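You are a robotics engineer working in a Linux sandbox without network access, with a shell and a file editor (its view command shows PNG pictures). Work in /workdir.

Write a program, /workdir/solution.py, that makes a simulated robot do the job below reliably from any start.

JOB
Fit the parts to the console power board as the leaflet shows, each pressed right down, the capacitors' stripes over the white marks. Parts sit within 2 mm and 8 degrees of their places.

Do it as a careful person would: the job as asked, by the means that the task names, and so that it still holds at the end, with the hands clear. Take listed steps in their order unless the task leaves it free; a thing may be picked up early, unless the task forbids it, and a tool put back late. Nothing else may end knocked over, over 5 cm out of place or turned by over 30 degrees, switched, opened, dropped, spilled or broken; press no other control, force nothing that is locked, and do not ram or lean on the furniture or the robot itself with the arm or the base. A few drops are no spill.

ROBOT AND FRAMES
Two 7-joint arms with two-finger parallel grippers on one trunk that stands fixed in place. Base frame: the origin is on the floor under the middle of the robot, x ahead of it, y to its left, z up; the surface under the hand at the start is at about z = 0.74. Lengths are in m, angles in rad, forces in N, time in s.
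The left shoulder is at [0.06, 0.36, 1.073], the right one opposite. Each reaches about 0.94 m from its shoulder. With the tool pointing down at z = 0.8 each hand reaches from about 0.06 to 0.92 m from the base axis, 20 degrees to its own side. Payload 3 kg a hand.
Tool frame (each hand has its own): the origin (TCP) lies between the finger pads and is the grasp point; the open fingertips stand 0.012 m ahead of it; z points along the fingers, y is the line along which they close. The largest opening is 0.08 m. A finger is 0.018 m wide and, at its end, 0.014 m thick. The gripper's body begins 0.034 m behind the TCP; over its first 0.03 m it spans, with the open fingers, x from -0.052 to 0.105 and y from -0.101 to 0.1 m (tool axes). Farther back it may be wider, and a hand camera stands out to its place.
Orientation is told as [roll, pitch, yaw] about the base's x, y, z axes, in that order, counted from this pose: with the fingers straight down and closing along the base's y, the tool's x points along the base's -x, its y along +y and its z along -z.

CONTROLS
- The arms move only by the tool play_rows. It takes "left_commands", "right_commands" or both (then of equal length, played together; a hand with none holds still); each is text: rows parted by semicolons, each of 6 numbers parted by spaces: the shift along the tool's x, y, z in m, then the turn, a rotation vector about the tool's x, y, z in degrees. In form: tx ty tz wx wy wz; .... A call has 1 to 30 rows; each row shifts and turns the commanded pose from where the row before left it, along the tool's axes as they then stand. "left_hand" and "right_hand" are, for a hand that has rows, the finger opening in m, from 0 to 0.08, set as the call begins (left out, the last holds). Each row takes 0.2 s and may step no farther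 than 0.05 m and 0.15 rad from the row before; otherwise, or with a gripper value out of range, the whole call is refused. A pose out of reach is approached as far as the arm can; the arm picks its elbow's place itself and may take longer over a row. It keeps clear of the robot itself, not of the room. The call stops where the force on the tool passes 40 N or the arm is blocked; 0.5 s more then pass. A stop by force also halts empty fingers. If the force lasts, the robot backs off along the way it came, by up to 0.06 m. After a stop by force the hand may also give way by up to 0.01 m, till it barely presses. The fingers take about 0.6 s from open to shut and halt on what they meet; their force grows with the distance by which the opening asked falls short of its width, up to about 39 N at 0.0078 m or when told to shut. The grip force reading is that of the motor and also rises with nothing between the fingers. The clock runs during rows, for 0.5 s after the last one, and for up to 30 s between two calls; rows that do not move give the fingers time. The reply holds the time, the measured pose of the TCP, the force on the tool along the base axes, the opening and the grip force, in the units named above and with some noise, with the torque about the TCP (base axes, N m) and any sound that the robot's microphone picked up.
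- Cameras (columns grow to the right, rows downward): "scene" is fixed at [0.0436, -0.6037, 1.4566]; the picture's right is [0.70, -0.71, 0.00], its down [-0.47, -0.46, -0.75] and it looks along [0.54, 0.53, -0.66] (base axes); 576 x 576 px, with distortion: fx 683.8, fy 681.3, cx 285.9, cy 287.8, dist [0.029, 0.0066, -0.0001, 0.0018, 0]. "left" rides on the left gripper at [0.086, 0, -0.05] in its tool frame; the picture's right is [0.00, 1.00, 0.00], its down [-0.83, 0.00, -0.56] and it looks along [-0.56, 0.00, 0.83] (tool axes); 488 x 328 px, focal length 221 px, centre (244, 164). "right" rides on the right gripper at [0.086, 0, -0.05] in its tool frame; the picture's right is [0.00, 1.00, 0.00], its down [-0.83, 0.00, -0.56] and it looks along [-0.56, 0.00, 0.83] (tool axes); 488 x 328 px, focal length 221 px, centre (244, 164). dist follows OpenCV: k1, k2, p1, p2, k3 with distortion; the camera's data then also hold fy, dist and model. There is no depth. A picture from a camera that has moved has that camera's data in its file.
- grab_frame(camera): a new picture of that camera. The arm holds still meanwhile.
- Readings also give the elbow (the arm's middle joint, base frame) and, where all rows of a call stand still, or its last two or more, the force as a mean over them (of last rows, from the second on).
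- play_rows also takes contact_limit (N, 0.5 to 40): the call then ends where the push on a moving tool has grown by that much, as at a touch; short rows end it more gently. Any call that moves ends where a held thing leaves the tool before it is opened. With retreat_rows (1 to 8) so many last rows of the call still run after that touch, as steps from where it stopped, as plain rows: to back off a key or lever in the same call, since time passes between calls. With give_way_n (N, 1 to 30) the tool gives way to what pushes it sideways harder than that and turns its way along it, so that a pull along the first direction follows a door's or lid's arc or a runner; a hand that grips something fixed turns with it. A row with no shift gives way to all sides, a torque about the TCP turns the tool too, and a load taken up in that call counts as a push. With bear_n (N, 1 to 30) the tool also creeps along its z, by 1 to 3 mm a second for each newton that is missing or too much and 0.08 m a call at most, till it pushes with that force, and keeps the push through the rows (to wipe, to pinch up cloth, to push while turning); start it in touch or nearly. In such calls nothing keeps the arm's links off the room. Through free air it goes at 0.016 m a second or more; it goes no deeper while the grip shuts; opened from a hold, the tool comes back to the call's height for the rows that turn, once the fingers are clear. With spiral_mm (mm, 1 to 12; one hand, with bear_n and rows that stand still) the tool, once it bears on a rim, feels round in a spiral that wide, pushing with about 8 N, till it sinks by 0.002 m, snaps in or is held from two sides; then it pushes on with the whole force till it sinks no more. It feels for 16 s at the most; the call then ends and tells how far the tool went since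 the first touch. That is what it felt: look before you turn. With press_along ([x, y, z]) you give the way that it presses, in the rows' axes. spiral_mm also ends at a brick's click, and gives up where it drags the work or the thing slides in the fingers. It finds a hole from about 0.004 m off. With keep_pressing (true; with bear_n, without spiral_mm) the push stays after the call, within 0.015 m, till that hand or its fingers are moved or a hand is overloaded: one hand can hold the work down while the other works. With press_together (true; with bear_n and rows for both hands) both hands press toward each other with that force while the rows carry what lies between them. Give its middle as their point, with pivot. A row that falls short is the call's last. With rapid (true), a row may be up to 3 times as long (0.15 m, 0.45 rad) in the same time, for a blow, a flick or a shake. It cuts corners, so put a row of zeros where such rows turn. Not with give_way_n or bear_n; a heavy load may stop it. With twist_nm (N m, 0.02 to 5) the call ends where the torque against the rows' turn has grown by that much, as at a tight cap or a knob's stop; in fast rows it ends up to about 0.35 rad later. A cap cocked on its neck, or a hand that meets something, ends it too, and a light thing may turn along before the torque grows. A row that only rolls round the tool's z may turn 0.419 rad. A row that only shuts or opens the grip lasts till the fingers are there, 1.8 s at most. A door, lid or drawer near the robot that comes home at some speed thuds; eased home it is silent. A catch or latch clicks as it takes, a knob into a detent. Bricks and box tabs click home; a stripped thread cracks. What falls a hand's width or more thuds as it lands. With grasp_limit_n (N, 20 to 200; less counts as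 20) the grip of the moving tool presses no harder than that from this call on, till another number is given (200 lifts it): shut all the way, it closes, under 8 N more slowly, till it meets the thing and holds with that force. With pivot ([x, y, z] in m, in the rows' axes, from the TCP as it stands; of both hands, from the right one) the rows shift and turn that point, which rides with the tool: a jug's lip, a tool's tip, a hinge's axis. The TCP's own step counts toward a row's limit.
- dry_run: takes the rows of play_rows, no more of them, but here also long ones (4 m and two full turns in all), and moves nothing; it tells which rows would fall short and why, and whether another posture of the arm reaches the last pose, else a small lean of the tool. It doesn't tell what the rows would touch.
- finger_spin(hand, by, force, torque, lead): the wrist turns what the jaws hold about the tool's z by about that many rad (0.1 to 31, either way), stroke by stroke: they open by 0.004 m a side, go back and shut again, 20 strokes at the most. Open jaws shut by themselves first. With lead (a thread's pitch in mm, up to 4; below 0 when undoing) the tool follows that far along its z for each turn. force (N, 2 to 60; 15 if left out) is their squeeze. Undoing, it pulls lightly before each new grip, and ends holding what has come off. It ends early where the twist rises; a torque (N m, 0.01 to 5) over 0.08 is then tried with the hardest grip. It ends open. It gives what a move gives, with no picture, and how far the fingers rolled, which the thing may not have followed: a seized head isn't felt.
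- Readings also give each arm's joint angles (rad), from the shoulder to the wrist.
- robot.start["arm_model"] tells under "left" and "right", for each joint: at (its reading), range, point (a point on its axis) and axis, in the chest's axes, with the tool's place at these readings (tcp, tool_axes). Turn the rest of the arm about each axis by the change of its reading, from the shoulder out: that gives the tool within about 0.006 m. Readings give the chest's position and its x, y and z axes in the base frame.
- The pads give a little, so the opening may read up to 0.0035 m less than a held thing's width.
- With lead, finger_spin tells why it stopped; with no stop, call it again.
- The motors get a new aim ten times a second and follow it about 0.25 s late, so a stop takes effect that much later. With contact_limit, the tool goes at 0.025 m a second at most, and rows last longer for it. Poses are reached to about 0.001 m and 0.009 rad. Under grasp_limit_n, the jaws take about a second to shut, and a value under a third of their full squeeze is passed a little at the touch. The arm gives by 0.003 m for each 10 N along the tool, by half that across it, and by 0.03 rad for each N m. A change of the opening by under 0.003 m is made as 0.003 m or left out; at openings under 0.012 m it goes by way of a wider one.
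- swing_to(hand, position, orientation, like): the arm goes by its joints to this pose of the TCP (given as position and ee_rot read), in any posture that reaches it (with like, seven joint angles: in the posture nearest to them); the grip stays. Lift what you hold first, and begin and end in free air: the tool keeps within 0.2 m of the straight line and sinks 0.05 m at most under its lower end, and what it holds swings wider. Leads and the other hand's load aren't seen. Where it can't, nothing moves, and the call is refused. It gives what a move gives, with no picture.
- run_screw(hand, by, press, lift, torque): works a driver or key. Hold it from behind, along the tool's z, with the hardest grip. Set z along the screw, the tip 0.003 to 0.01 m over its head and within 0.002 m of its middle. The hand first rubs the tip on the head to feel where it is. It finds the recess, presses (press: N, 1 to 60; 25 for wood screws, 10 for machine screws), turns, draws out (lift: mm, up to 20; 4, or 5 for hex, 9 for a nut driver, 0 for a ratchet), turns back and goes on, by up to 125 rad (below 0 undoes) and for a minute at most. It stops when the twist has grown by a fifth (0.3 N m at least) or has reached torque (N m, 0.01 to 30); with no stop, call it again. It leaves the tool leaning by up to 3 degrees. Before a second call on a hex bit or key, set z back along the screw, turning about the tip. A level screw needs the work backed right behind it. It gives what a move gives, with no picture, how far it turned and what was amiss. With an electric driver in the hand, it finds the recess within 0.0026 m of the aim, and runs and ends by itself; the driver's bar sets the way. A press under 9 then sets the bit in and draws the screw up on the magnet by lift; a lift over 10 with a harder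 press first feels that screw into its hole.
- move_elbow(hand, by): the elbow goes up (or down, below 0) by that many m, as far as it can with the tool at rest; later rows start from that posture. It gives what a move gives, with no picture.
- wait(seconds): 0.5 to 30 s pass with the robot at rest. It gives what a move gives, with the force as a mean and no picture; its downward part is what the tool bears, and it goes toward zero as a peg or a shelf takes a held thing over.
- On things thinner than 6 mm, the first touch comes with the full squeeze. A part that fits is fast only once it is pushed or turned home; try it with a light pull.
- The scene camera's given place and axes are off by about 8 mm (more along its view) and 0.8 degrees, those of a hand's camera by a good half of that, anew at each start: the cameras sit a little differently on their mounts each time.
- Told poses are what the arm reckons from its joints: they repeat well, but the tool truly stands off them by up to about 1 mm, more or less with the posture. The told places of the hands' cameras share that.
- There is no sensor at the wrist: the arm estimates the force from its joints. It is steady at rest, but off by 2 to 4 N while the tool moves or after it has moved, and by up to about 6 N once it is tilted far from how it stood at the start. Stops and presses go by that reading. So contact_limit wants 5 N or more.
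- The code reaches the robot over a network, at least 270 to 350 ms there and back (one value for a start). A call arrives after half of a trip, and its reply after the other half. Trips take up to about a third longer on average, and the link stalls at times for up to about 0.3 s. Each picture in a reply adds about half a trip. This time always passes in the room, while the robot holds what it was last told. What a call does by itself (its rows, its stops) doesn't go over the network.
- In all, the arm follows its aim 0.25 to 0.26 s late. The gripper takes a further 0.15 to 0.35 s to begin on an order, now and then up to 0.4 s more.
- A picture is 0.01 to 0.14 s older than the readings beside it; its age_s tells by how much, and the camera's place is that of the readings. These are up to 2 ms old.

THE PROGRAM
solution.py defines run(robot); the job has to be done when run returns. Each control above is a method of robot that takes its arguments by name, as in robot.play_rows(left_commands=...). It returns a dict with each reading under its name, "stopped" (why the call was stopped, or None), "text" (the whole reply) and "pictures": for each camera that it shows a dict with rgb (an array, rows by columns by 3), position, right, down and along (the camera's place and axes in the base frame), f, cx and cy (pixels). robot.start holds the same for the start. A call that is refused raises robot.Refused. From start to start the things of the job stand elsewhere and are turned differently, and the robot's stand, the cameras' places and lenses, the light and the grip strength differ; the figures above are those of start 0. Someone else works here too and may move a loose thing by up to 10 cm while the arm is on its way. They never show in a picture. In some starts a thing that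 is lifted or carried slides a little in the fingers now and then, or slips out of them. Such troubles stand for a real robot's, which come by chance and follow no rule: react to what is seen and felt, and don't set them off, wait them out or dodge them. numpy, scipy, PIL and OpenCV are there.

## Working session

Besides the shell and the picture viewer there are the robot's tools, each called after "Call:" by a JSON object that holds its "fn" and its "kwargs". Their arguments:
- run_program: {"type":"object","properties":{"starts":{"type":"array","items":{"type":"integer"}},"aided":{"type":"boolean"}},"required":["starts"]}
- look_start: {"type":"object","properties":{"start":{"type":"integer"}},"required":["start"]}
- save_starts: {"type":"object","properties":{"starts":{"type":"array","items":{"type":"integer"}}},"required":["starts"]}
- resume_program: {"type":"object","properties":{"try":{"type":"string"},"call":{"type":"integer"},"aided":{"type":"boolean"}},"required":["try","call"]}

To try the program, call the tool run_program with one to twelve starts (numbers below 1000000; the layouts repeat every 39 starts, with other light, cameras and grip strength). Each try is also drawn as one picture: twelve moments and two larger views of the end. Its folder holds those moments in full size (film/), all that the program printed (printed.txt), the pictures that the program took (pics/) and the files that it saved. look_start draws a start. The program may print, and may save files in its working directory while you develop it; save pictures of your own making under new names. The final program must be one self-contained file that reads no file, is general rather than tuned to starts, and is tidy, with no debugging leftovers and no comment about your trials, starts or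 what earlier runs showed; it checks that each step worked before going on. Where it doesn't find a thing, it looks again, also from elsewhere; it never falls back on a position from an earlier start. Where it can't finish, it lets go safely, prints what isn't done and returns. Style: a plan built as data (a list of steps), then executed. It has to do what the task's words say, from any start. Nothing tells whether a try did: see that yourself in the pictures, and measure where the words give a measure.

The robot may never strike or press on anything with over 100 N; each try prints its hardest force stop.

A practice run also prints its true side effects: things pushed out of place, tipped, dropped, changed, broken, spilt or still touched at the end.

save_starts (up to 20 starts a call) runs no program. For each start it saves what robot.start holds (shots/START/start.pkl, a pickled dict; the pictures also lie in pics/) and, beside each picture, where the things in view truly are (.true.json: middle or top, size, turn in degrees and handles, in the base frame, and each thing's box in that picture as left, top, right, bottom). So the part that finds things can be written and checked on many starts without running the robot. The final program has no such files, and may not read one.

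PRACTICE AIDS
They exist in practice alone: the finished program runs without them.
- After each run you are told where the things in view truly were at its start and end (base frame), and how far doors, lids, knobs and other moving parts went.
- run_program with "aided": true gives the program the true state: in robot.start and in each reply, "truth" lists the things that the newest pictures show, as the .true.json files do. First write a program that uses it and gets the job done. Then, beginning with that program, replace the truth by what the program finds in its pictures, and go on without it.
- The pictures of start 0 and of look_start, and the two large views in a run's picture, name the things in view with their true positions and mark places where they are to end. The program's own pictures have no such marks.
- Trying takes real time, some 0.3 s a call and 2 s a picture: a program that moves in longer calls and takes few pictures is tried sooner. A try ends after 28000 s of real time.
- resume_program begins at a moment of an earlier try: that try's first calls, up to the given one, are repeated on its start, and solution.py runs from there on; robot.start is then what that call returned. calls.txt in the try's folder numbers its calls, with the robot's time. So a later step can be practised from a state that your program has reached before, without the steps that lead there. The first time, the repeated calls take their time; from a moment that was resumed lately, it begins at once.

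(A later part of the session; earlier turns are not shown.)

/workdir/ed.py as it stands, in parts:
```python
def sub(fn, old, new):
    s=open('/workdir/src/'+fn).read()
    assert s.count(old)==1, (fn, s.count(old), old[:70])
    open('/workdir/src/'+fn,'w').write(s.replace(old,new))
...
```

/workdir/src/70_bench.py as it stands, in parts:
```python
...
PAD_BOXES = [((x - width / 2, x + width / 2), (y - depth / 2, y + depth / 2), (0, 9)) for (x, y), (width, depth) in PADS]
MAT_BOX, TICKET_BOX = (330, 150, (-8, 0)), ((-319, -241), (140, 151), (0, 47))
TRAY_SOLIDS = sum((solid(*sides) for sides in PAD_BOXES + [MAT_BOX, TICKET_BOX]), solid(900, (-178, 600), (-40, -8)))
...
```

```bash
cd /workdir && cat src/75_grasps.py src/80_work.py
```

```text
# ---------------------------------------------------------------------------- choosing grasps

TIP = 12 * MM
NARROWEST = 13 * MM                         # the gripper takes a detour to any opening below this
PICK_PLAYS = ((7 * MM, 0.0), (5 * MM, 0.15), (3 * MM, 0.5), (2 * MM, 1.2))    # room beside each finger, and its cost
SEAT_PLAYS = ((5 * MM, 0.0), (3.5 * MM, 0.15), (2.2 * MM, 0.5))
SET_DOWN_COST = 2.5
PUSHING_TIPS = ((0.0, (-14.4, 14.4)), (OPEN, (40, 54.4)), (OPEN, (-54.4, -40)))    # both shut, or either one
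APPROACH = 45 * MM                          # the last, straight stretch of the way to a grasp


@dataclass(eq=False)
class Grasp:
    """A way to hold a part: the tool's pose in the part's frame."""
    pose: np.ndarray
    width: float
    hold: float                 # from 0 to 1, how much of the pads bears on the part
    cost: float = 0.0
    opening: float = OPEN       # before it is taken, or after it is let go


class Flat:
    """A pair of opposite sides of a part: a frame midway between them, whose y is the closing direction."""

    def __init__(self, extents, rotation, cost=0.0):
        self.half = extents.reach(rotation.T)[0]
        self.frame = pose(extents.centres[0], rotation)
        self.width = round(2 * self.half[1], 4)
        self.cost = cost

    def grasps(self, directions, points):
        """Grasps with the fingers at these angles from straight down the part, and these grasp points (x, z)."""
        poses = np.array([pose((x, 0, z), turn(Y, angle) @ FINGERS_DOWN) for angle, (x, z) in zip(directions, points)])
        return [Grasp(self.frame @ T, self.width, hold, self.cost) for T, hold in zip(poses, self.hold(poses))]

    def hold(self, poses):
        """How well pads at these poses in this frame cover the sides, if they come down a little amiss."""
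        steps = (np.arange(12) + 0.5) / 6 - 1
        points = np.array([(x, 0, z) for x in steps * self.half[0] for z in steps * self.half[2]])
        x, _, z = np.moveaxis((points - poses[:, None, :3, 3]) @ poses[:, :3, :3], -1, 0) / MM
        inside = np.clip(np.minimum(6.5 - np.abs(x), np.minimum(9.5 - z, z + 6)) / 2 + 0.5, 0, 1)
        area = 4 * self.half[0] * self.half[2] / MM ** 2
        return np.minimum(inside.mean(1) * area / min(110, 0.42 * area), 1)


def side_flat(kind, angle):
    rotation = turn(Z, angle)
    if kind.round:
        return Flat(solid(1, kind.size[0] / 2, (1, kind.size[2])).at(pose(rotation=rotation)), rotation)
    extents = solid(*kind.flats[round(angle / 90 + 1) % 2])
    return Flat(extents, rotation, 0.4 * (extents.reach(rotation.T)[0, 0] < 4 * MM))


def side_flats(kind):
    return [side_flat(kind, angle) for angle in range(0, 360, 15 if kind.round else 90)]


@cache
def top_grasps(name):
    """Grasps from the top of a part, upright or leaning a little."""
    grasps = []
    for flat in side_flats(KINDS[name]):
        for lean in (0, 20, -20):
            back = turn(Y, lean)[[0, 2], 2]
            points = [(0, flat.half[2] - cover * MM + 3 * MM) + 9 * MM * back for cover in np.arange(4.5, 19.1, 1.5)]
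            for grasp in flat.grasps([lean] * len(points), points):
                grasp.cost += 2.5 * (1 - grasp.hold) + 3 * (grasp.hold < 0.35) + 0.05 * abs(lean) + 4 * grasp.pose[2, 3]
                grasps += [grasp] if grasp.hold > 0.15 else []
    return grasps


def table_grasps(part, shallow=False):
    """Grasps that come down on a part as it lies; `shallow` ones take it with the very tips of the fingers."""
    kind, down = KINDS[part.name], -part.pose[2, :3]
    flats = side_flats(kind)
    if kind.round and abs(down[2]) < 0.9:
        rolls = (0, 6, -6, 12, -12) if shallow else (0, 10, -10)
        flats = [side_flat(kind, np.degrees(np.arctan2(down[1], down[0])) + roll + half) for roll in rolls for half in (0, 180)]
    grasps = []
    for flat in flats:
        x, y, z = down @ flat.frame[:3, :3]
        if abs(y) > 0.5:
            continue
        plumb = np.degrees(np.arctan2(-x, -z))
        square = 90 * round(plumb / 90)
        across, along = (flat.half[[0, 2]] if square % 180 == 0 else flat.half[[2, 0]])
        sideways, back = turn(Y, square)[[0, 2]][:, [0, 2]].T
        offsets = np.arange(-across - 4 * MM, across + 4.1 * MM, 1.5 * MM) if square % 180 else np.arange(-2, 3) * 3 * MM
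        if kind.round and square % 180 == 0:
            offsets = [0.0]
        if along < 2 * MM:
            depths = np.array([4.5, 3.5, 2.5, 1.5, 0.5, -0.5, -1.5] if shallow else [8, 6, 4.5, 3]) * MM
        else:
            depths = np.array([7, 6, 5, 4, 3, 2] if shallow else [17, 14, 12, 10.5, 9, 7.5, 6, 4.5, 3.5]) * MM
            depths = depths[depths < max(2 * along, 9 * MM)] - along
        for lean in (0, 12, -12, 24, -24, 36, -36):
            if abs(square + lean - plumb) > 40:
                continue
            shaft = 9 * MM * turn(Y, square + lean)[[0, 2], 2]
            choices = list(itertools.product(offsets, depths))
            points = [offset * sideways + (3 * MM - depth) * back + shaft for offset, depth in choices]
            for grasp, (offset, depth) in zip(flat.grasps([square + lean] * len(points), points), choices):
                grasp.cost += (1.2 * (1 - grasp.hold) + 0.012 * abs(lean) + 0.008 * abs(square + lean - plumb) + 2 * abs(y)
                               + (0 if square % 180 else 60 * abs(offset)))
                grasp.cost += shallow * (2 + 300 * (depths[0] - depth) + 150 * max(0.0, abs(offset) - across + 6 * MM))
                grasps += [grasp] if shallow or grasp.hold > 0.22 else []
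    return grasps


def with_room(grasps, part_pose, obstacles, plays, margin=1.4 * MM):
    """Those grasps for which the hand has room at a pose of the part, each with the opening that there is room for."""
    kept = []
    for width in {grasp.width for grasp in grasps}:
        group = [grasp for grasp in grasps if grasp.width == width]
        poses = part_pose @ np.array([grasp.pose for grasp in group])
        body = gaps(HAND_BODY, poses, obstacles, 10 * MM)
        left = np.flatnonzero(body > margin + 2.6 * MM)
        for play, cost in plays:
            opening = max(width + 2 * play, NARROWEST)
            fingers = finger_solids(opening, width, max(0.5 * play - 1.5 * MM, 0.0))
            free = gaps(fingers, poses[left], obstacles, 2 * MM) > margin
            kept += [replace(group[i], cost=group[i].cost + cost + 80 * (10 * MM - body[i]), opening=opening) for i in left[free]]
            left = left[~free]
    return sorted(kept, key=lambda grasp: grasp.cost)


def within_reach(arm, grasps, part_pose):
    """The grasps that an arm can reach, and leave upward, with the strain added to their cost."""
    strains, kept = {}, []
    for grasp in grasps:
        T = part_pose @ grasp.pose
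        key = tuple(np.round(T[:3, :3], 2).ravel())
        if key not in strains:
            strains[key] = max(arm.strain_at(shifted(T, lift * Z)) for lift in (-5 * MM, 0.06))
        kept += [replace(grasp, cost=grasp.cost + 1.5 * strains[key])] if np.isfinite(strains[key]) else []
    return sorted(kept, key=lambda grasp: grasp.cost)


def seats(bench, place):
    """The poses in which a part is right on its footprint."""
    halves = (0, 180) if KINDS[PLACES[place][0]].either_way else (0,)
    return [bench.seat(place) @ pose(rotation=turn(Z, half)) for half in halves]


def seatings(bench, arm, place, grasps, margin=1.4 * MM):
    """The ways in which an arm can set a part on its footprint with these grasps: (grasp, seat), best first."""
    upright = [grasp for grasp in grasps if grasp.pose[2, 2] < -0.87 - 30 * (margin - 1.4 * MM)]
    ways = [(grasp, seat) for seat in seats(bench, place)
            for grasp in within_reach(arm, with_room(upright, seat, bench.obstacles(), SEAT_PLAYS, margin), seat)]
    return sorted(ways, key=lambda way: way[0].cost)


def best_pair(giving, taking, margin):
    """The cheapest grasps of two hands on one part that leave each other room: (cost, giving, taking)."""
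    best = (np.inf, None, None)
    giving = [grasp for grasp in giving if grasp.pose[2, 2] > -0.5 and abs(grasp.pose[2, 1]) < 0.5]
    for width in {grasp.width for grasp in giving}:
        group = [grasp for grasp in giving if grasp.width == width]
        poses, costs = np.array([grasp.pose for grasp in group]), np.array([grasp.cost for grasp in group])
        fingers = finger_solids(max(width + 7 * MM, NARROWEST), width)
        for second in taking:
            left = np.flatnonzero(costs + second.cost < best[0])
            opening = max(second.width + 8 * MM, NARROWEST)
            other = finger_solids(opening, second.width).at(second.pose)
            left = left[gaps(fingers[[0, 3]], poses[left], other[[0, 3]], 2 * margin) > margin][:60]
            other += HAND_BODY.at(second.pose)
            left = left[gaps(fingers, poses[left], other, 2 * margin) > margin]
            left = left[gaps(HAND_BODY, poses[left], other, 3 * margin) > 2 * margin]
            if len(left):
                best = (costs[left[0]] + second.cost, group[left[0]], replace(second, opening=opening))
    return best


def push_headings(part):
    """The headings in which a part may be shoved, each with its cost: a can goes best along its axis."""
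    x, y, _ = [axis for axis in part.pose[:3, :3].T if abs(axis[2]) < 0.75][-1]
    rolls = KINDS[part.name].round and abs(part.pose[2, 2]) < 0.75
    costs = (0, 3, 4, 3) if rolls else (0, 1, 0, 1)
    return sorted(((np.degrees(np.arctan2(y, x)) + 45 * i, costs[i % 4]) for i in range(8)), key=lambda way: way[1])


def pushers(part, heading, opening, sides):
    """Tool poses that put a fingertip, which spans these sides, just behind a part; and their costs."""
    direction, across = turn(Z, heading)[:, :2].T
    body = part_solids(part.name).at(part.pose)
    (floor, top), rear = body.extent(Z), body.extent(direction)[0]
    heights = [height for height in floor + np.array([2, 7, 11.5, 13]) * MM if height < top - 2.5 * MM]
    poses, costs = [], []
    for quarter, lean, roll in itertools.product(range(0, 360, 90), (0, -15, -30), (0, 15, -15)):
        rotation = turn(across, lean) @ turn(direction, roll) @ pointing(heading + quarter)
        tip = solid(8.8, sides, (8, 12)).at(pose(rotation=rotation))
        for height, aside in itertools.product(heights, np.array([0, 3.5, -3.5, 6.5, -6.5]) * MM):
            poses.append(pose(direction * (rear - 4 * MM - tip.extent(direction)[1]) + Z * (height - tip.extent(Z)[0])
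                              + across * (across @ (part.middle - tip.centres[0]) + aside), rotation))
            costs.append(0.02 * abs(lean) + 0.03 * abs(roll) + 150 * abs(aside) + 60 * (height - floor) + 4 * opening)
    free = gaps(HAND_BODY + finger_solids(opening), poses, body, 3 * MM) > 1.5 * MM
    return np.array(poses)[free], np.array(costs)[free]


class Planner:
    """Chooses the hand and the grasp with which to take a part for one footprint."""

    def __init__(self, bench, arms, place):
        self.bench, self.arms, self.place = bench, arms, place
        self.detour = SET_DOWN_COST         # of laying the part down and taking it anew
        self.finals = {arm.hand: [grasp for grasp, _ in seatings(bench, arm, place, top_grasps(PLACES[place][0]))]
                       for arm in arms}

    def choose(self, part):
        """The cheapest way to begin: (cost, arm, grasp); the cost is infinite if the part cannot be taken."""
        obstacles = self.bench.obstacles(part)
        best = self.best_of(with_room(table_grasps(part), part.pose, obstacles, PICK_PLAYS), part)
        if best[0] > self.detour + 2:
            tight = with_room(table_grasps(part, True), part.pose, obstacles, PICK_PLAYS, 0.0)
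            best = min(best, self.best_of(tight, part), key=lambda option: option[0])
        return best

    def best_of(self, roomy, part):
        options = [(np.inf, None, None)]
        for arm in self.arms:
            grasps = within_reach(arm, roomy, part.pose)
            if not grasps:
                continue
            options.append((self.detour + grasps[0].cost, arm, grasps[0]))
            keen = [replace(grasp, cost=grasp.cost + 1.3 * (1 - grasp.hold) + 2.5 * np.hypot(*grasp.pose[:2, 2]))
                    for grasp in grasps]
            for direct, _ in seatings(self.bench, arm, self.place, keen)[:1]:
                options.append((direct.cost, arm, next(grasp for grasp in grasps if grasp.pose is direct.pose)))
            cost, giving, _ = best_pair(grasps, self.finals[OTHER[arm.hand]], 2.6 * MM)
            options.append((cost, arm, giving))
        return min(options, key=lambda option: option[0])

    def push(self, part):
        """The best way to shove a part to where it can be taken: (cost, arm, tool pose, opening, shift)."""
        obstacles, body = self.bench.obstacles(part), part_solids(part.name)
        floor, raised = body.at(part.pose).extent(Z)[0], shifted(part.pose, 2 * MM * Z)
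        tightest = min(0.0, gaps(body, raised, obstacles)[0]) - 1 * MM
        best = (np.inf, None, None, None, None)
        for heading, penalty in push_headings(part):
            ways = {opening_and_sides: pushers(part, heading, *opening_and_sides) for opening_and_sides in PUSHING_TIPS}
            for step in range(23):
                shift = step * 5 * MM * turn(Z, heading) @ X
                if (penalty + 0.1 * step > best[0] or gaps(body, shifted(raised, shift), obstacles)[0] < tightest
                        or (step and not self.bench.is_safe(part.middle + shift, floor))):
                    break
                for key, (poses, costs) in ways.items():
                    free = gaps(HAND_BODY + finger_solids(key[0]), pose(shift) @ poses, obstacles, 3 * MM) > 2 * MM
                    ways[key] = poses[free], costs[free]
                left = [(cost, T, key[0]) for key, way in ways.items() for T, cost in zip(*way)]
                if step % 3 == 1 and step > 1:
                    for (cost, T, opening), arm in itertools.product(sorted(left, key=lambda way: way[0]), self.arms):
                        if (strain := arm.strain_at(T) + arm.strain_at(shifted(T, shift))) < 1.5:
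                            cost += penalty + 0.1 * step + strain + self.cost(part, shifted(part.pose, shift))
                            best = min(best, (cost, arm, T, opening, shift), key=lambda option: option[0])
                            break
        return best

    def cost(self, part, T):
        """What it would cost to take a part if it lay at another pose."""
        home, part.pose = part.pose, T
        cost = self.choose(part)[0]
        part.pose = home
        return cost


def meeting_pose(bench, giver, giving, taker, taking):
    """A pose of a part in the air at which two arms can hold it with these grasps, or None."""
    inward, outward = giving.pose[:3, 2], taking.pose[:3, 2]
    across, down = outward - inward, outward + inward
    ups = [-down] if np.linalg.norm(down) > 0.7 else [turn(across / np.linalg.norm(across), angle) @ taking.pose[:3, 0]
                                                      for angle in range(0, 360, 45)]
    tilts = [(0, 0, 0)] + [(a, b, c) for a in (0, 20, -20) for b in (0, -25, 15) for c in (0, 25, -25) if a or b or c]
    obstacles, best = bench.obstacles(), (np.inf, None)
    for (roll, pitch, swing), up in itertools.product(tilts, ups):
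        penalty = 0.004 * (abs(roll) + abs(pitch) + abs(swing))
        rotation = turn(Z, swing) @ turn(Y, pitch) @ turn(X, roll) @ frame(giver.side * Y, Z) @ frame(across, up).T
        for height in (0.10, 0.14, 0.18):
            T = pose(apply(bench.tray, (0, -0.06, height)) - rotation @ taking.pose[:3, 3], rotation)
            ends = [(arm, T @ grasp.pose @ pose(-back * Z)) for arm, grasp in ((giver, giving), (taker, taking))
                    for back in (0, APPROACH)]
            wrists = [apply(end, -0.21 * Z)[2] - bench.tray[2, 3] for _, end in ends]
            if min(wrists) < 0.17 or gaps(HAND_BODY, [end for _, end in ends], obstacles).min() < 20 * MM:
                continue
            cost = penalty + 4 * (height - 0.10) + 3 * max(0.0, 0.24 - min(wrists))
            for arm, end in ends:
                cost += 0.5 * arm.strain_at(end) if cost < best[0] else np.inf
            best = min(best, (cost, T), key=lambda option: option[0])
            break
    return best[1]


def resting_grips(load):
    """Tool orientations in which a held part would lie flat on the table."""
    directions = [side * axis for axis in load.pose[:3, :3].T for side in (1, -1)]
    if KINDS[load.name].round:
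        directions[:4] = [frame(directions[4], Z + 1e-6 * X)[:, 0]]
    down = max(directions, key=lambda direction: direction[2])
    return [pointing(yaw) @ frame(down, X).T for yaw in (0, 90, -90, 45, -45, 180)]

# ----------------------------------------------------------------------- travelling and looking

# Views of the board for calibrating a camera: pitch and yaw of the tool, and distance.
CALIBRATION_VIEWS = ((0, 0, 0.21), (12, 70, 0.17), (5, 0, 0.14), (12, -70, 0.17), (25, 0, 0.19))
# Views that cover the table: camera place beside the tray's middle, pitch of the tool.
SURVEY_VIEWS = {
    "left": ((0.0, 0.0, 12), (-0.17, 0.0, 12), (-0.34, 0.02, 12), (-0.34, -0.13, 25), (-0.17, -0.13, 25)),
    "right": ((0.0, -0.13, 25), (0.17, -0.13, 25), (0.34, -0.13, 25), (0.34, 0.02, 12), (0.17, 0.0, 12)),
}
TABLE_REGION = ((0.0, 0.04), (0.456, 0.22))
FINGER_BIAS = np.array([0.9, 0.0, -0.1]) * MM


class Worker:
    """Moves the hands about the bench without touching anything, and keeps track of what is on it."""

    def __init__(self, robot):
        self.rig = Rig(robot)
        self.arms = list(self.rig.arms.values())
        self.bench = None

    def route(self, arm, goal, opening=None):
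        """A path to a pose that keeps clear of everything, or None."""
        start, body, other = arm.aim, arm.solids(), self.rig.other(arm)
        if opening is not None:
            body += finger_solids(max(opening, arm.opening), min(opening, arm.opening))
        groups = [other.solids().at(other.tool)] + ([self.bench.obstacles()] if self.bench else [])
        rooms = [np.clip(gaps(body, [start, goal], group).min() - 1 * MM, -5 * MM, 20 * MM) for group in groups]
        detours = [()]
        if self.bench:
            table, front = self.bench.tray[2, 3], self.bench.tray[0, 3] - 0.03
            for height in (table + 0.10, table + 0.17):
                up, down = (shifted(T, max(0.0, height - T[2, 3]) * Z) for T in (start, goal))
                back, forth = (shifted(T, min(0.0, front - T[0, 3]) * X) for T in (up, down))
                detours += [(down,), (up,), (up, down), (up, forth, down), (up, back, down), (up, back, forth, down)]
            out, lead = (T @ pose(-0.07 * Z) for T in (start, goal))
            hub = pose((max(0.5, front), 0.2 * arm.side, table + 0.22), pointing())
            detours += [(out,), (lead,), (out, lead), (hub,), (hub, lead), (out, hub), (out, hub, lead), (up, hub, down)]
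        tried = set()
        for share, corners in itertools.product((1.0, 0.4), detours):
            path, wrist, last = [], arm.joints[6], start
            for corner in (*corners, goal):
                if distance(last, corner) < 1e-6 and angle_between(last, corner) < 0.01:
                    continue
                fine = arm.sweep(last, wrist, corner, 0.012, 6)
                if any(gaps(body, fine, group).min() < min(room, share * room) for group, room in zip(groups, rooms)):
                    break
                path += [*arm.sweep(last, wrist, corner), corner]
                wrist, last = arm.wrist_middle, corner
            else:
                path = path[:-1] or [goal]
                outline = np.round(path, 3).tobytes()
                if outline not in tried and self.rig.can_follow(arm, path):
                    return path
                tried.add(outline)
        return None

    def go(self, arm, goal, opening=None):
        """Travel to a pose in free air; the other hand, if empty, first gets out of the way."""
        other = self.rig.other(arm)
        if not other.load and (other.side * (other.tool[1, 3] - goal[1, 3]) < 0.36 or other.side * other.tool[1, 3] < 0.2):
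            self.park(other)
        if not arm.load and abs(arm.joints[2]) > 1.1:
            self.park(arm)
        self.travel(arm, goal, opening)

    def park(self, arm):
        if distance(arm.tool, arm.park) > 0.02:
            self.travel(arm, arm.park, OPEN)
        self.rig.unwind(arm)

    def travel(self, arm, goal, opening=None):
        path = self.route(arm, goal, opening)
        if path is None:
            raise Trouble(f"no clear way for the {arm.hand} hand")
        self.rig.move(arm, path, opening)

    def look_from(self, arm, goal):
        """A picture from a pose, or None if the hand cannot get there."""
        if np.isinf(arm.strain_at(goal)):
            return None
        if self.bench and gaps(HAND_BODY + finger_solids(OPEN), goal, self.bench.obstacles())[0] < 12 * MM:
            return None
        try:
            self.go(arm, goal, OPEN)
        except Trouble as trouble:
            trace("  no view:", trouble)  # DBG
            return None
        return self.rig.look(arm)

    def look_around(self, arm, point, yaw, distances, count=2):
        """Pictures of a point from different sides, as near to either side of this yaw as there is room."""
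        views, yaws = [], []
        first = 1 if nearest_turn(yaw_and_lean(arm.aim)[0], yaw) > yaw else -1
        offsets = (55, -55, 30, -30, 90, -90, 0, 130, -130, 180)
        for viewer, away, offset in itertools.product((arm, self.rig.other(arm)), distances, offsets):
            angle = yaw + first * offset
            if len(views) < count and all(abs(nearest_turn(angle - taken, 0)) > 50 for taken in yaws):
                view = self.look_from(viewer, viewpoint(point, away, pointing(angle)))
                if view:
                    views.append(self.bench.backdrop(view))
                    yaws.append(angle)
        return views

    def survey(self, arm, yaw=0):
        """Pictures of this arm's half of the table."""
        views = [self.look_from(arm, viewpoint(apply(self.bench.tray, (u, v, 0.25)), 0, pointing(yaw, pitch)))
                 for u, v, pitch in SURVEY_VIEWS[arm.hand]]
        return [view for view in views if view]

    def find_board(self):
        """Search for the board, from one place after another."""
        for x, y in ((0.42, 0.0), (0.36, -0.2), (0.36, 0.2), (0.46, 0.0)):
            arm = self.rig.arms["left" if y >= 0 else "right"]
            view = self.look_from(arm, pose((x, y, 1.0), pointing()))
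            if view:
                board, score = search_board(view, 0.765)
                if score > 0.35 and (sighting := sight_board(view, board)):
                    position, x_axis = sighting[2][:3, 3], sighting[2][:3, 0]
                    return pose((*position[:2], board[2, 3]), frame(Z, x_axis))
        raise Trouble("the board is nowhere to be seen")

    def get_bearings(self):
        """Find the board, calibrate the cameras on it and map the table."""
        for arm in self.arms:
            self.rig.move(arm, straight(arm.aim, shifted(arm.aim, (min(0.0, 0.45 - arm.aim[0, 3]), 0, 0.02))))
        self.bench = Bench(self.find_board())
        board = self.bench.board
        close, wide = [], []
        for arm in self.arms:
            close += [self.look_from(arm, viewpoint(apply(board, (0, -0.01, 0)), away, pointing(yaw, pitch)))
                      for pitch, yaw, away in CALIBRATION_VIEWS]
            wide += self.survey(arm)
        self.take_stock([view for view in close if view], wide)

    def take_stock(self, close, wide):
        board = self.bench.board
        sightings = [(view, *sighting[:2]) for view in close + wide[::3] if (sighting := sight_board(view, board))]
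        for arm in self.arms:
            if sum(view.hand == arm.hand for view, _, _ in sightings) < 2:
                raise Trouble(f"the {arm.hand} camera did not make out the board")
            arm.card = mat_colour([view for view in close + wide if view.hand == arm.hand])
            _state["cards"][arm.hand] = arm.card  # DBG
        for view in close + wide:
            view.colours = balanced(view.rgb, self.rig.arms[view.hand].card, True)
        fingers = {}
        for _ in range(2):
            board, mounts = calibrate(sightings, board, fingers)
            for view in close + wide:
                view.camera = view.told @ mounts[view.hand]
            fingers = fingers or {hand: grasp_point([view for view in close if view.hand == hand]) for hand in HANDS}
        for arm in self.arms:
            arm.mount = mounts[arm.hand]
        for view in close + wide:
            view.hidden = finger_nearness(view, view.tool, view.opening)
        trace("board", board[:3, 3] * 1e3, np.degrees(to_vector(board)[3:]), len(sightings), [to_vector(m) * 1e3 for m in mounts.values()])  # DBG
        self.bench = Bench(pose(board[:3, 3], frame(Z, board[:3, 0])))
        self.bench.locate_tray(wide)
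        self.bench.locate_leaflet(wide)
        trace("tray", to_vector(inverse(board) @ self.bench.tray) * 1e3, "leaflet", to_vector(inverse(board) @ self.bench.leaflet) * 1e3)  # DBG
        self.bench.discover([self.bench.backdrop(view) for view in close + wide], *TABLE_REGION)


def grasp_point(views):
    """Where a hand's grasp point is told to be, and where its fingers show it, in its camera's frame."""
    told, seen = [], []
    for view in views:
        bare = replace(view, hidden=np.zeros_like(view.hidden))
        T, _ = fit_shape(finger_shape(view.opening), view.tool, [bare], (3, 3, 3, 0.01, 0.01, 0.01), stages=(2, 2, 1, 1, 0, 0))
        told.append(apply(inverse(view.told), view.tool[:3, 3]))
        seen.append(apply(inverse(view.camera) @ T, -FINGER_BIAS))
    return np.median(told, 0), np.median(seen, 0)
```

```bash
cd /workdir && cat src/85_fitter.py src/99_run.py harness.py build.sh tr.sh ed.py
```

```text
# ------------------------------------------------------------------------- handling the parts

TOUCH = 7.0                 # N, the least push that the arms tell from their own noise
PRESS = 25.0                # N, to push a part home
HOVER = 36 * MM             # of a part's underside over the board, before it goes down
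MOST_MOVES = 10             # for one footprint


def in_hand(arm, view):
    """A view in the frame of the tool that holds a part, with that hand's fingers hiding what they cover."""
    hidden = view.hidden if view.hand == arm.hand else np.maximum(view.hidden, finger_nearness(view, arm.tool, arm.opening))
    return replace(view, camera=inverse(arm.tool) @ view.camera, hidden=hidden, ground=None)


def grip_freedom(load):
    """How a part may sit between two flat pads: options for fitting it in the tool frame."""
    spin = 15 if KINDS[load.name].round else 0.5
    return {"axes": frame(load.pose[:3, 2], np.cross(Y, load.pose[:3, 2])), "spread": (4, 2, 4, 0.5, 3, spin)}


def held_grasp(arm):
    return Grasp(inverse(arm.load.pose), round(arm.span + 0.8 * MM, 4), 1.0)


class Fitter(Worker):
    """Takes the parts from the table, turns them over between the hands and presses them into the board."""

    def fit(self, place):
        """Work towards one footprint, move by move, until its part is home."""
        planner = Planner(self.bench, self.arms, place)
        for _ in range(MOST_MOVES):
            try:
                self.advance(planner)
            except Trouble as trouble:
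                trace("TROUBLE", trouble)  # DBG
                self.recover()
            if place in self.bench.fitted:
                return
        raise Trouble(f"the {PLACES[place][0]} did not go into {place}")

    def advance(self, planner):
        """Make the move that the state of the hands calls for."""
        name = PLACES[planner.place][0]
        arm = next((arm for arm in self.arms if arm.load), None)
        if arm is None:
            parts = [part for part in self.bench.loose if part.name == name]
            return self.fetch(planner, parts) if parts else self.search(name)
        if arm.load.name == name:
            if seatings(self.bench, arm, planner.place, [held_grasp(arm)], 0.3 * MM):
                return self.insert(arm, planner.place)
            taker = self.rig.other(arm)
            cost, giving, taking = best_pair([held_grasp(arm)], planner.finals[taker.hand], 1.8 * MM)
            meeting = meeting_pose(self.bench, arm, giving, taker, taking) if cost < planner.detour else None
            if meeting is not None:
                return self.hand_over(arm, meeting, taking, planner.finals[taker.hand])
        return self.set_down(arm, planner)

    def recover(self):
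        """Get both hands up into free air."""
        for arm in self.arms:
            if gaps(arm.solids(), arm.tool, self.bench.obstacles())[0] < 10 * MM:
                self.rig.play(arm, straight(arm.aim, shifted(arm.aim, 0.05 * Z), 0.01))

    def search(self, name):
        """Look for a part: first round where one went missing, then all over the table."""
        bench, point, self.rig.lost_at = self.bench, self.rig.lost_at, None
        trace("search", name, point)  # DBG
        if point is not None:
            point = np.r_[point[:2], bench.tray[2, 3]]
            views = self.look_around(self.nearest_arm(point), point, 0, (0.24, 0.3), 3)
            bench.discover(views, apply(inverse(bench.tray), point)[:2], (0.16, 0.16))
        else:
            views = [bench.backdrop(view) for arm in self.arms for view in self.survey(arm)]
            bench.loose = []
            bench.discover(views, *TABLE_REGION)

    def nearest_arm(self, point):
        return self.rig.arms["left" if point[1] > 0 else "right"]

    def fetch(self, planner, parts):
        """Have a close look at the handiest of these parts, then pick it up or make room for that."""
        (_, arm, grasp), part = min(((planner.choose(part), part) for part in parts), key=lambda option: option[0][0])
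        point = part.middle
        yaw = yaw_and_lean(part.pose @ grasp.pose)[0] if grasp else 0
        views = self.look_around(arm or self.nearest_arm(point), point, yaw, (0.135, 0.18, 0.24))
        keep("review", views, before=part, bench=self.bench)  # DBG
        part = self.bench.review(views, part)
        if part is None:
            self.rig.lost_at = point
            raise Trouble("the part is not where it was")
        cost, arm, grasp = planner.choose(part)
        trace("fetch", planner.place, round(cost, 1), arm and arm.hand, grasp and (grasp.pose[:3, 3] * 1e3, grasp.pose[:3, 2], round(grasp.hold, 2), grasp.opening))  # DBG
        if grasp:
            self.pick(arm, part, grasp)
        else:
            self.push(part, planner)

    def pick(self, arm, part, grasp):
        rig, bench = self.rig, self.bench
        self.go(arm, part.pose @ grasp.pose @ pose(-APPROACH * Z), grasp.opening)
        view = bench.backdrop(rig.look(arm))
        if bench.best_views([view], part.middle):
            fresh = fitted_part(part.name, part.pose, [view], spread=(3, 3, 0.3, 0.5, 0.5, 5), stages=(2, 1, 1, 0, 0))
            keep("hover", [view], before=part, after=fresh)  # DBG
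            trace("  hover", (fresh.middle - part.middle) * 1e3, round(angle_between(fresh.pose, part.pose), 1), round(fresh.gain), round(fresh.share, 2))  # DBG
            if np.linalg.norm(fresh.middle - part.middle) > 4 * MM or fresh.share < 0.35 * part.share:
                raise Trouble("the part has moved")
            part.pose = fresh.pose
        goal = part.pose @ grasp.pose
        try:
            self.close_in(arm, goal)
            self.take_hold(arm, part, grasp)
        except Trouble:
            self.let_go(arm, grasp.opening)
            raise
        bench.loose.remove(part)
        rig.slide(arm, shifted(arm.aim, 0.055 * Z))

    def close_in(self, arm, goal):
        """Bring open fingers round a part, feeling for anything in their way."""
        self.rig.slide(arm, goal @ pose(-24 * MM * Z))
        self.rig.settle(arm, goal @ pose(-24 * MM * Z))
        reply = self.rig.play(arm, straight(arm.aim, goal, 0.005), contact_limit=TOUCH)
        trace("  close in", to_vector(inverse(goal) @ arm.tool)[:3] * 1e3)  # DBG
        if reply["stopped"] and distance(arm.tool, goal) > 2.5 * MM:
            raise Trouble("the fingers met something on their way")
        if not reply["stopped"]:
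            self.rig.settle(arm, goal)

    def take_hold(self, arm, part, grasp):
        """Shut the fingers and make sure that the part is between them."""
        self.rig.grip(arm, 0.0)
        trace("  grip", round(arm.opening * 1e3, 1), "of", grasp.width * 1e3)  # DBG
        if not 0.6 * grasp.width - 1 * MM < arm.opening < grasp.width + 3 * MM:
            raise Trouble("the fingers did not meet the part")
        x, _, z = (inverse(arm.tool) @ part.pose @ grasp.pose)[:3, 3]
        arm.load, arm.span = replace(part, pose=pose((x, 0, z)) @ inverse(grasp.pose)), arm.opening

    def let_go(self, arm, opening):
        """Open the fingers this far and draw them back."""
        arm.load = None
        self.rig.grip(arm, opening)
        self.rig.slide(arm, arm.aim @ pose(-APPROACH * Z))

    def measure(self, arm, before, views):
        """Bring what was known of a held part up to date from views in its holder's frame."""
        freedom = grip_freedom(before)
        arm.load = best_way_round(fitted_part(before.name, before.pose, views, **freedom), before, views, **freedom)
        part = arm.load  # DBG
        trace("  measure", to_vector(part.pose @ inverse(before.pose))[3:] * 57.3, (part.middle - before.middle) * 1e3, round(part.gain), round(part.share, 2), round(part.pins, 2))  # DBG
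        keep("measure", views, before=before, after=part, tool=arm.tool, opening=arm.opening, hand=arm.hand)  # DBG

    def hand_over(self, giver, meeting, taking, choices):
        """Pass a part to the other hand, which takes it from its top."""
        rig, taker = self.rig, self.rig.other(giver)
        self.go(giver, meeting @ inverse(giver.load.pose))
        ready = meeting @ taking.pose @ pose(-APPROACH * Z)
        asides = [ready @ pose((0, side * 0.045, -0.01)) for side in (1, -1)]
        room = gaps(HAND_BODY + finger_solids(OPEN), asides, giver.solids().at(giver.tool) + self.bench.obstacles(), 0.06)
        views = []
        for stop in (asides[np.argmax(room)], ready):
            self.travel(taker, stop, taking.opening)
            views.append(in_hand(giver, rig.look(taker, False)))
        self.measure(giver, giver.load, views)
        part_pose = giver.tool @ giver.load.pose
        choices = [grasp for grasp in choices if angle_between(part_pose @ grasp.pose, taker.aim) < 50]
        _, _, taking = best_pair([held_grasp(giver)], within_reach(taker, choices, part_pose), 1.2 * MM)
        if taking is None:
            raise Trouble("the part sits otherwise in the fingers than was planned")
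        goal = part_pose @ taking.pose
        trace("hand over", taking.pose[:3, 3] * 1e3, taking.pose[:3, 1], round(taking.hold, 2))  # DBG
        self.travel(taker, goal @ pose(-APPROACH * Z), taking.opening)
        try:
            self.close_in(taker, goal)
            self.take_hold(taker, replace(giver.load, pose=part_pose), taking)
        except Trouble:
            self.let_go(taker, taking.opening)
            raise
        self.let_go(giver, max(giver.span + 8 * MM, NARROWEST))

    def inspect(self, arm):
        """Show a held part to the other hand's camera from two sides, and from more while it is in doubt."""
        viewer, side, before = self.rig.other(arm), arm.side, arm.load
        point = apply(self.bench.tray, (0, -0.05, 0.125))
        stances = [turn(X, -50 * side) @ pointing(yaw * side) for yaw in (-40, 40, 140, 95)]
        stances = [pose(point - stance @ before.pose[:3, 3], stance) for stance in stances]
        rotation, sight = turn(X, 52 * side) @ pointing(-75 * side), turn(X, 40 * side) @ -Z
        self.go(arm, stances[0])
        self.travel(viewer, pose(point - 0.115 * sight - rotation @ CAMERA_PLACE, rotation), OPEN)
        views = [in_hand(arm, self.rig.look(viewer, False))]
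        for stance in stances[1:]:
            if (path := self.route(arm, stance)) is not None:
                self.rig.move(arm, path)
                views.append(in_hand(arm, self.rig.look(viewer, False)))
                self.measure(arm, before, views)
                if arm.load.lead >= SURE and arm.load.pins > 0.2:
                    return

    def has_slid(self, arm, view):
        """Whether the holder's own picture shows the part elsewhere in the fingers than it is thought to be."""
        own, corners = in_hand(arm, view), KINDS[arm.load.name].shape.corners
        part = fitted_part(arm.load.name, arm.load.pose, [own], stages=(2, 1, 1, 0, 0), **grip_freedom(arm.load))
        before, after = (own.project(apply(T, corners))[0] for T in (arm.load.pose, part.pose))
        shift = np.linalg.norm(np.mean(after - before, 0))
        keep("slide", [own], before=arm.load, after=part, tool=arm.tool)  # DBG
        trace("  slide", round(shift, 1), (part.middle - arm.load.middle) * 1e3, to_vector(part.pose @ inverse(arm.load.pose))[3:] * 57.3, round(part.share, 2))  # DBG
        return shift > 4

    def insert(self, arm, place):
        """Set the held part on its footprint and press it home."""
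        rig, bench = self.rig, self.bench
        self.inspect(arm)
        ways = seatings(bench, arm, place, [held_grasp(arm)], 0.3 * MM)
        if not ways:
            raise Trouble("the part sits otherwise in the fingers than was planned")
        grasp, seat = ways[0]
        self.go(arm, shifted(seat @ grasp.pose, HOVER * Z))
        view = rig.look(arm, False)
        if self.has_slid(arm, view):
            raise Trouble("the part has slid in the fingers")
        view = bench.backdrop(view)
        window = (0, 0, *view.hidden.shape[::-1])
        held = draw(KINDS[arm.load.name].shape, inverse(view.camera) @ arm.tool @ arm.load.pose, view.lens, window)[1]
        view.hidden = np.maximum(view.hidden, held)
        keep("footprint", [view], bench=bench, place=place)  # DBG
        seat = inverse(bench.board) @ seat
        if not bench.track_board(view):
            self.find_board_again(rig.other(arm))
        seat = bench.board @ seat
        goal = seat @ grasp.pose
        rig.slide(arm, shifted(goal, 26 * MM * Z))
        rig.settle(arm, shifted(goal, 26 * MM * Z))
        if not rig.play(arm, straight(arm.aim, shifted(goal, 9 * MM * Z), 0.005), contact_limit=TOUCH)["stopped"]:
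            rig.settle(arm, shifted(goal, 8.5 * MM * Z))
        trace("  above", (arm.tool[:3, 3] - goal[:3, 3]) * 1e3)  # DBG
        reply = rig.play(arm, [arm.aim] * 3, bear_n=PRESS, spiral_mm=4, press_along=list(-arm.aim[2, :3]))
        depth = arm.tool[2, 3] - goal[2, 3]
        trace("  pressed", (arm.tool[:3, 3] - goal[:3, 3]) * 1e3, arm.force)  # DBG
        if depth > 3 * MM and "snap" not in reply["text"]:
            rig.slide(arm, shifted(arm.aim, HOVER * Z))
            raise Trouble("the pins did not find their holes")
        self.let_go(arm, grasp.opening)
        bench.fitted.append(place)
        view = bench.backdrop(rig.look(arm))
        bench.track_board(view)
        keep("seated", [view], before=Part(PLACES[place][0], seat), bench=bench)  # DBG
        trace("FITTED", place)  # DBG

    def find_board_again(self, arm):
        trace("board lost")  # DBG

    def set_down(self, arm, planner):
        """Lay the held part on a free patch of the mat, turned so that it is easy to take again."""
        bench, load = self.bench, arm.load
        body, obstacles = part_solids(load.name), bench.obstacles()
        spots = [apply(bench.tray, (u, v, 0)) for v in (-0.108, -0.05, 0.02) for u in np.arange(-0.29, 0.3, 0.029)]
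        spots = [spot for spot in spots if gaps(solid(32, 32, (1, 60), round=True), pose(spot), obstacles)[0] > 0]
        spots.sort(key=lambda spot: abs(spot[1] - 0.08 * arm.side))
        options = []
        for spot, rotation in itertools.product(spots[:4], resting_grips(load)):
            lying = pose(rotation=rotation) @ load.pose
            lowest = body.at(lying).extent(Z)[0]
            goal = pose(spot - (*apply(lying, KINDS[load.name].middle)[:2], lowest), rotation)
            if gaps(HAND_BODY, goal, obstacles)[0] < 6 * MM or np.isinf(arm.strain_at(goal)):
                continue
            part = Part(load.name, goal @ load.pose)
            options.append((planner.choose(part)[0] if load.name == PLACES[planner.place][0] else 0, goal, part))
            if options[-1][0] < 1.5 or len(options) > 7:
                break
        if not options:
            raise Trouble("there is no free place to lay the part")
        cost, goal, part = min(options, key=lambda option: option[0])
        trace("set down", round(cost, 1), apply(inverse(bench.tray), part.middle) * 1e3)  # DBG
        self.go(arm, shifted(goal, 0.04 * Z))
        self.rig.slide(arm, shifted(goal, 0.012 * Z))
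        self.rig.play(arm, straight(arm.aim, goal, 0.004) + [goal], contact_limit=TOUCH)
        bench.loose.append(part)
        planner.detour += SET_DOWN_COST
        self.let_go(arm, min(arm.span + 16 * MM, OPEN))

    def push(self, part, planner):
        """Shove a part that the fingers cannot get round to a freer place."""
        _, arm, start, opening, shift = planner.push(part)
        if arm is None:
            raise Trouble(f"the {part.name} cannot be got at")
        trace("push", round(_, 1), arm.hand, shift * 1e3, yaw_and_lean(start), opening)  # DBG
        self.go(arm, start @ pose(-APPROACH * Z), opening)
        try:
            self.close_in(arm, start)
            goal = shifted(start, shift * (1 + 4 * MM / np.linalg.norm(shift)))
            self.rig.play(arm, straight(arm.aim, goal, 0.004), contact_limit=TOUCH + 3)
            part.pose = shifted(part.pose, shift + arm.tool[:3, 3] - goal[:3, 3])
            self.rig.slide(arm, between(arm.aim, start, 0.1))
        finally:
            self.rig.slide(arm, arm.aim @ pose(-APPROACH * Z))


# ----------------------------------------------------------------------------------- the plan

PLAN = [
    ("get_bearings",),
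    ("fit", "J2"), ("fit", "J1"),
    ("fit", "C1"), ("fit", "RV1"),
    ("fit", "D1"),
    ("fit", "L1"),
    ("fit", "T1"),
    ("fit", "C5"), ("fit", "C4"), ("fit", "C6"),
    ("fit", "Q1"),
    ("fit", "C2"), ("fit", "C3"),
]


def run(robot):
    fitter = Fitter(robot)
    for skill, *arguments in PLAN:
        try:
            getattr(fitter, skill)(*arguments)
        except Trouble as trouble:
            print(trouble)
            trace("GAVE UP", trouble)  # DBG
    for arm in fitter.arms:
        fitter.park(arm)


# ---- development harness
import pickle as _pickle, time as _time, traceback as _traceback
np.set_printoptions(precision=2, suppress=True, linewidth=200)
_state = {"calls": 0, "t": 0.0, "rgb": {}, "cards": {}}


def trace(*words):
    with open("trace.txt", "a") as f:
        print(f"[{_state['calls']} {_state['t']:.0f}s cpu{_time.process_time():.0f}]", *words, file=f)


def keep(tag, views, **things):
    import zlib
    slim = []
    for v in views:
        d = dict(vars(v))
        d["call"] = _state["rgb"][zlib.crc32(v.rgb[::7, ::7].tobytes())]
        d["rgb"] = None
        d["even"] = float(np.std(v.colours[..., 1] / (v.rgb[..., 1] + 1e-3), where=v.rgb[..., 1] > 20)) > 1e-4
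        d["card"] = _state["cards"][v.hand]
        d["colours"] = None
        d["hidden"] = v.hidden.astype(np.float16)
        slim.append(d)
    for k, t in things.items():
        if isinstance(t, Part):
            things[k] = dict(vars(t))
        if isinstance(t, Bench):
            things[k] = {**vars(t), "loose": [dict(vars(p)) for p in t.loose]}
    with open("keep.pkl", "ab") as f:
        _pickle.dump(zlib.compress(_pickle.dumps((tag, _state["calls"], slim, things))), f)


class _Proxy:
    def __init__(self, robot):
        self._robot, self.Refused, self._log = robot, robot.Refused, open("log.pkl", "wb")
        self.start = self._keep("start", {}, robot.start)

    def _keep(self, name, args, reply):
        slim = dict(reply)
        slim["pictures"] = {c: {**p, "rgb": cv2.imencode(".png", p["rgb"])[1]} for c, p in (reply.get("pictures") or {}).items()}
        if name == "grab_frame":
            import zlib
            _state["rgb"][zlib.crc32(reply["pictures"][args["camera"]]["rgb"][::7, ::7].tobytes())] = _state["calls"]
        _pickle.dump((name, args, slim), self._log)
        self._log.flush()
        _state["t"] = reply.get("time", _state["t"])
        if reply.get("stopped") or "heard" in reply.get("text", ""):
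            trace("   reply:", str(reply.get("stopped"))[:110], [l for l in reply["text"].split("\n") if "heard" in l or "went" in l])
        return {k: v for k, v in reply.items() if k != "truth"}

    def __getattr__(self, name):
        def call(**args):
            _state["calls"] += 1
            try:
                return self._keep(name, args, getattr(self._robot, name)(**args))
            except self.Refused as e:
                _pickle.dump((name, args, {"refused": str(e)}), self._log)
                raise
        return call


_run = run


def run(robot):
    cv2.setNumThreads(1)
    try:
        _run(_Proxy(robot))
    except Exception:
        trace(_traceback.format_exc())
        print(_traceback.format_exc()[-100:])
    trace("end")
#!/bin/sh
# core.py: importable offline; solution.py: with harness (dev, plus an optional experiment file) or stripped (final)
cd /workdir; cat src/*.py > core.py; printf '\n\ndef trace(*words):\n    print(*words)\n\n\ndef keep(*a, **k):\n    pass\n\n\n_state = {"cards": {}}\n' >> core.py
if [ "$1" = final ]; then cat src/*.py | grep -v '# DBG' > solution.py; else cat src/*.py harness.py $1 > solution.py; fi
python3 -c "import core"
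#!/bin/sh
# tr.sh RUN [from] [count]
grep -v -E "spot|^  |^$" /workdir/runs/$1/trace.txt | sed -e 's/np.float64//g; s/array//g; s/ cpu[0-9]*//; s/  */ /g' | awk -v f=${2:-0} '{split(substr($1,2),a," "); if (a[1]+0>=f) print}' | head -${3:-40} | cut -c1-170
def sub(fn, old, new):
    s=open('/workdir/src/'+fn).read()
    assert s.count(old)==1, (fn, s.count(old), old[:70])
    open('/workdir/src/'+fn,'w').write(s.replace(old,new))
def block(fn, start, end, new):
    """replace from the line containing start up to (not including) the line containing end"""
    s=open('/workdir/src/'+fn).read()
    assert s.count(start)==1, (fn, s.count(start), start)
    i=s.index(start); i=s.rfind('\n',0,i)+1
    j=len(s) if end is None else s.rfind('\n',0,s.index(end,i+len(start)))+1
    open('/workdir/src/'+fn,'w').write(s[:i]+new+s[j:])
```

```bash
cd /workdir && python3 - <<'E'
from ed import *
sub('70_bench.py','((-319, -241), (140, 151), (0, 47))','((-319, -241), (143, 148), (0, 47))')
sub('75_grasps.py','(0, -15, -30), (0, 15, -15))','(0, -15, -30, 15, 30), (0, 15, -15))')
E
./build.sh && cat t26.py && time python3 t26.py 7 20 24 28
```

```text
# push planning for hard cans, from the truth
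from sv import *
W=Worker(Replay('008_start0',False))
for s in map(int,sys.argv[1:]):
    T=truth(s); g=lambda n:[t for t in T if t['name']==n]
    c=g('console power board')[0]['centre']; B=Bench(pose((c[0],c[1],0.766),turn(Z,-90)))
    lf=g('leaflet')[0]['centre']; B.leaflet=pose((lf[0]-0.0965,lf[1],0.74),turn(Z,-90)); B.leaflet_found=True
    B.fitted=['J2','J1','C1','RV1','D1','L1','T1']
    for name,place in (('small capacitor','C4'),):
        P=Planner(B,W.arms,place)
        for t in g(name):
            if t['tilt']<30: continue
            for sg in (1,-1):
                a=np.radians(t['yaw']+90*sg); ax=np.array([np.cos(a),np.sin(a),0])
                p=Part(name,pose(np.array(t['centre'])-ax*(KINDS[name].size[2]-7)/2*MM,frame(ax,Z))); B.loose=[p]
                c=P.choose(p)[0]
                if c>6:
                    t0=time.time(); r=P.push(p)
                    print(s,(apply(inverse(B.tray),t['centre'])*1e3).round(),round(c,1),'push',round(r[0],1),r[1] and (r[1].hand,r[4]*1e3,r[3],yaw_and_lean(r[2])[0].round(),np.degrees(yaw_and_lean(r[2])[1])),round(time.time()-t0),flush=True)
7 [-279.  123.    8.] 9.0 push 10.4 ('left', array([-0.35, 20.  ,  0.  ]), 0.0, np.float64(-179.0), array([ 0., -0.,  0.])) 15
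7 [-279.  123.    8.] 7.9 push 9.8 ('left', array([-0.35, 20.  ,  0.  ]), 0.0, np.float64(-179.0), array([ 0., -0.,  0.])) 10
20 [-252.   78.    8.] 6.1 push 1.9 ('left', array([-19.49,   4.5 ,   0.  ]), 0.0, np.float64(-13.0), array([ 0., -0.,  0.])) 5
20 [-252.   78.    8.] 6.2 push 2.3 ('left', array([-34.1 ,   7.87,   0.  ]), 0.0, np.float64(-13.0), array([ 0., -0.,  0.])) 7
20 [143. 116.   8.] inf push 4.2 ('right', array([   1.92, -109.98,    0.  ]), 0.0, np.float64(1.0), array([ 0., -0.,  0.])) 10
20 [143. 116.   8.] inf push 3.9 ('right', array([  1.66, -94.99,   0.  ]), 0.0, np.float64(1.0), array([ 0., -0.,  0.])) 8
24 [-259.  173.    0.] inf push 4.3 ('left', array([-1.66, 94.99,  0.  ]), 0.08, np.float64(89.0), array([-14.92,  14.91,   0.  ])) 9
24 [-259.  173.    0.] inf push 3.9 ('left', array([-1.4 , 79.99,  0.  ]), 0.08, np.float64(89.0), array([-14.92,  14.91,   0.  ])) 9
28 [-247.  171.    0.] 10.6 push 4.0 ('left', array([46.06, 83.09,  0.  ]), 0.08, np.float64(151.0), array([ 0., -0.,  0.])) 11
28 [-247.  171.    0.] inf push 3.4 ('left', array([38.78, 69.97,  0.  ]), 0.08, np.float64(151.0), array([ 0., -0.,  0.])) 6
real	1m48.797s
user	1m47.186s
sys	0m0.744s
```

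```bash
cd /workdir && cat > mon.sh <<'E'
#!/bin/sh
while true; do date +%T; ps -eo rss,pcpu,cmd --sort=-rss | head -8 | cut -c1-80; free -m | head -2 | tail -1; sleep 120; done > /workdir/mon.log 2>&1
E
chmod +x mon.sh; (setsid nohup ./mon.sh >/dev/null 2>&1 &); df -h /workdir | tail -1; du -sh runs
```

```text
/dev/vda        252G  2.4G   79G   3% /
403M	runs
```

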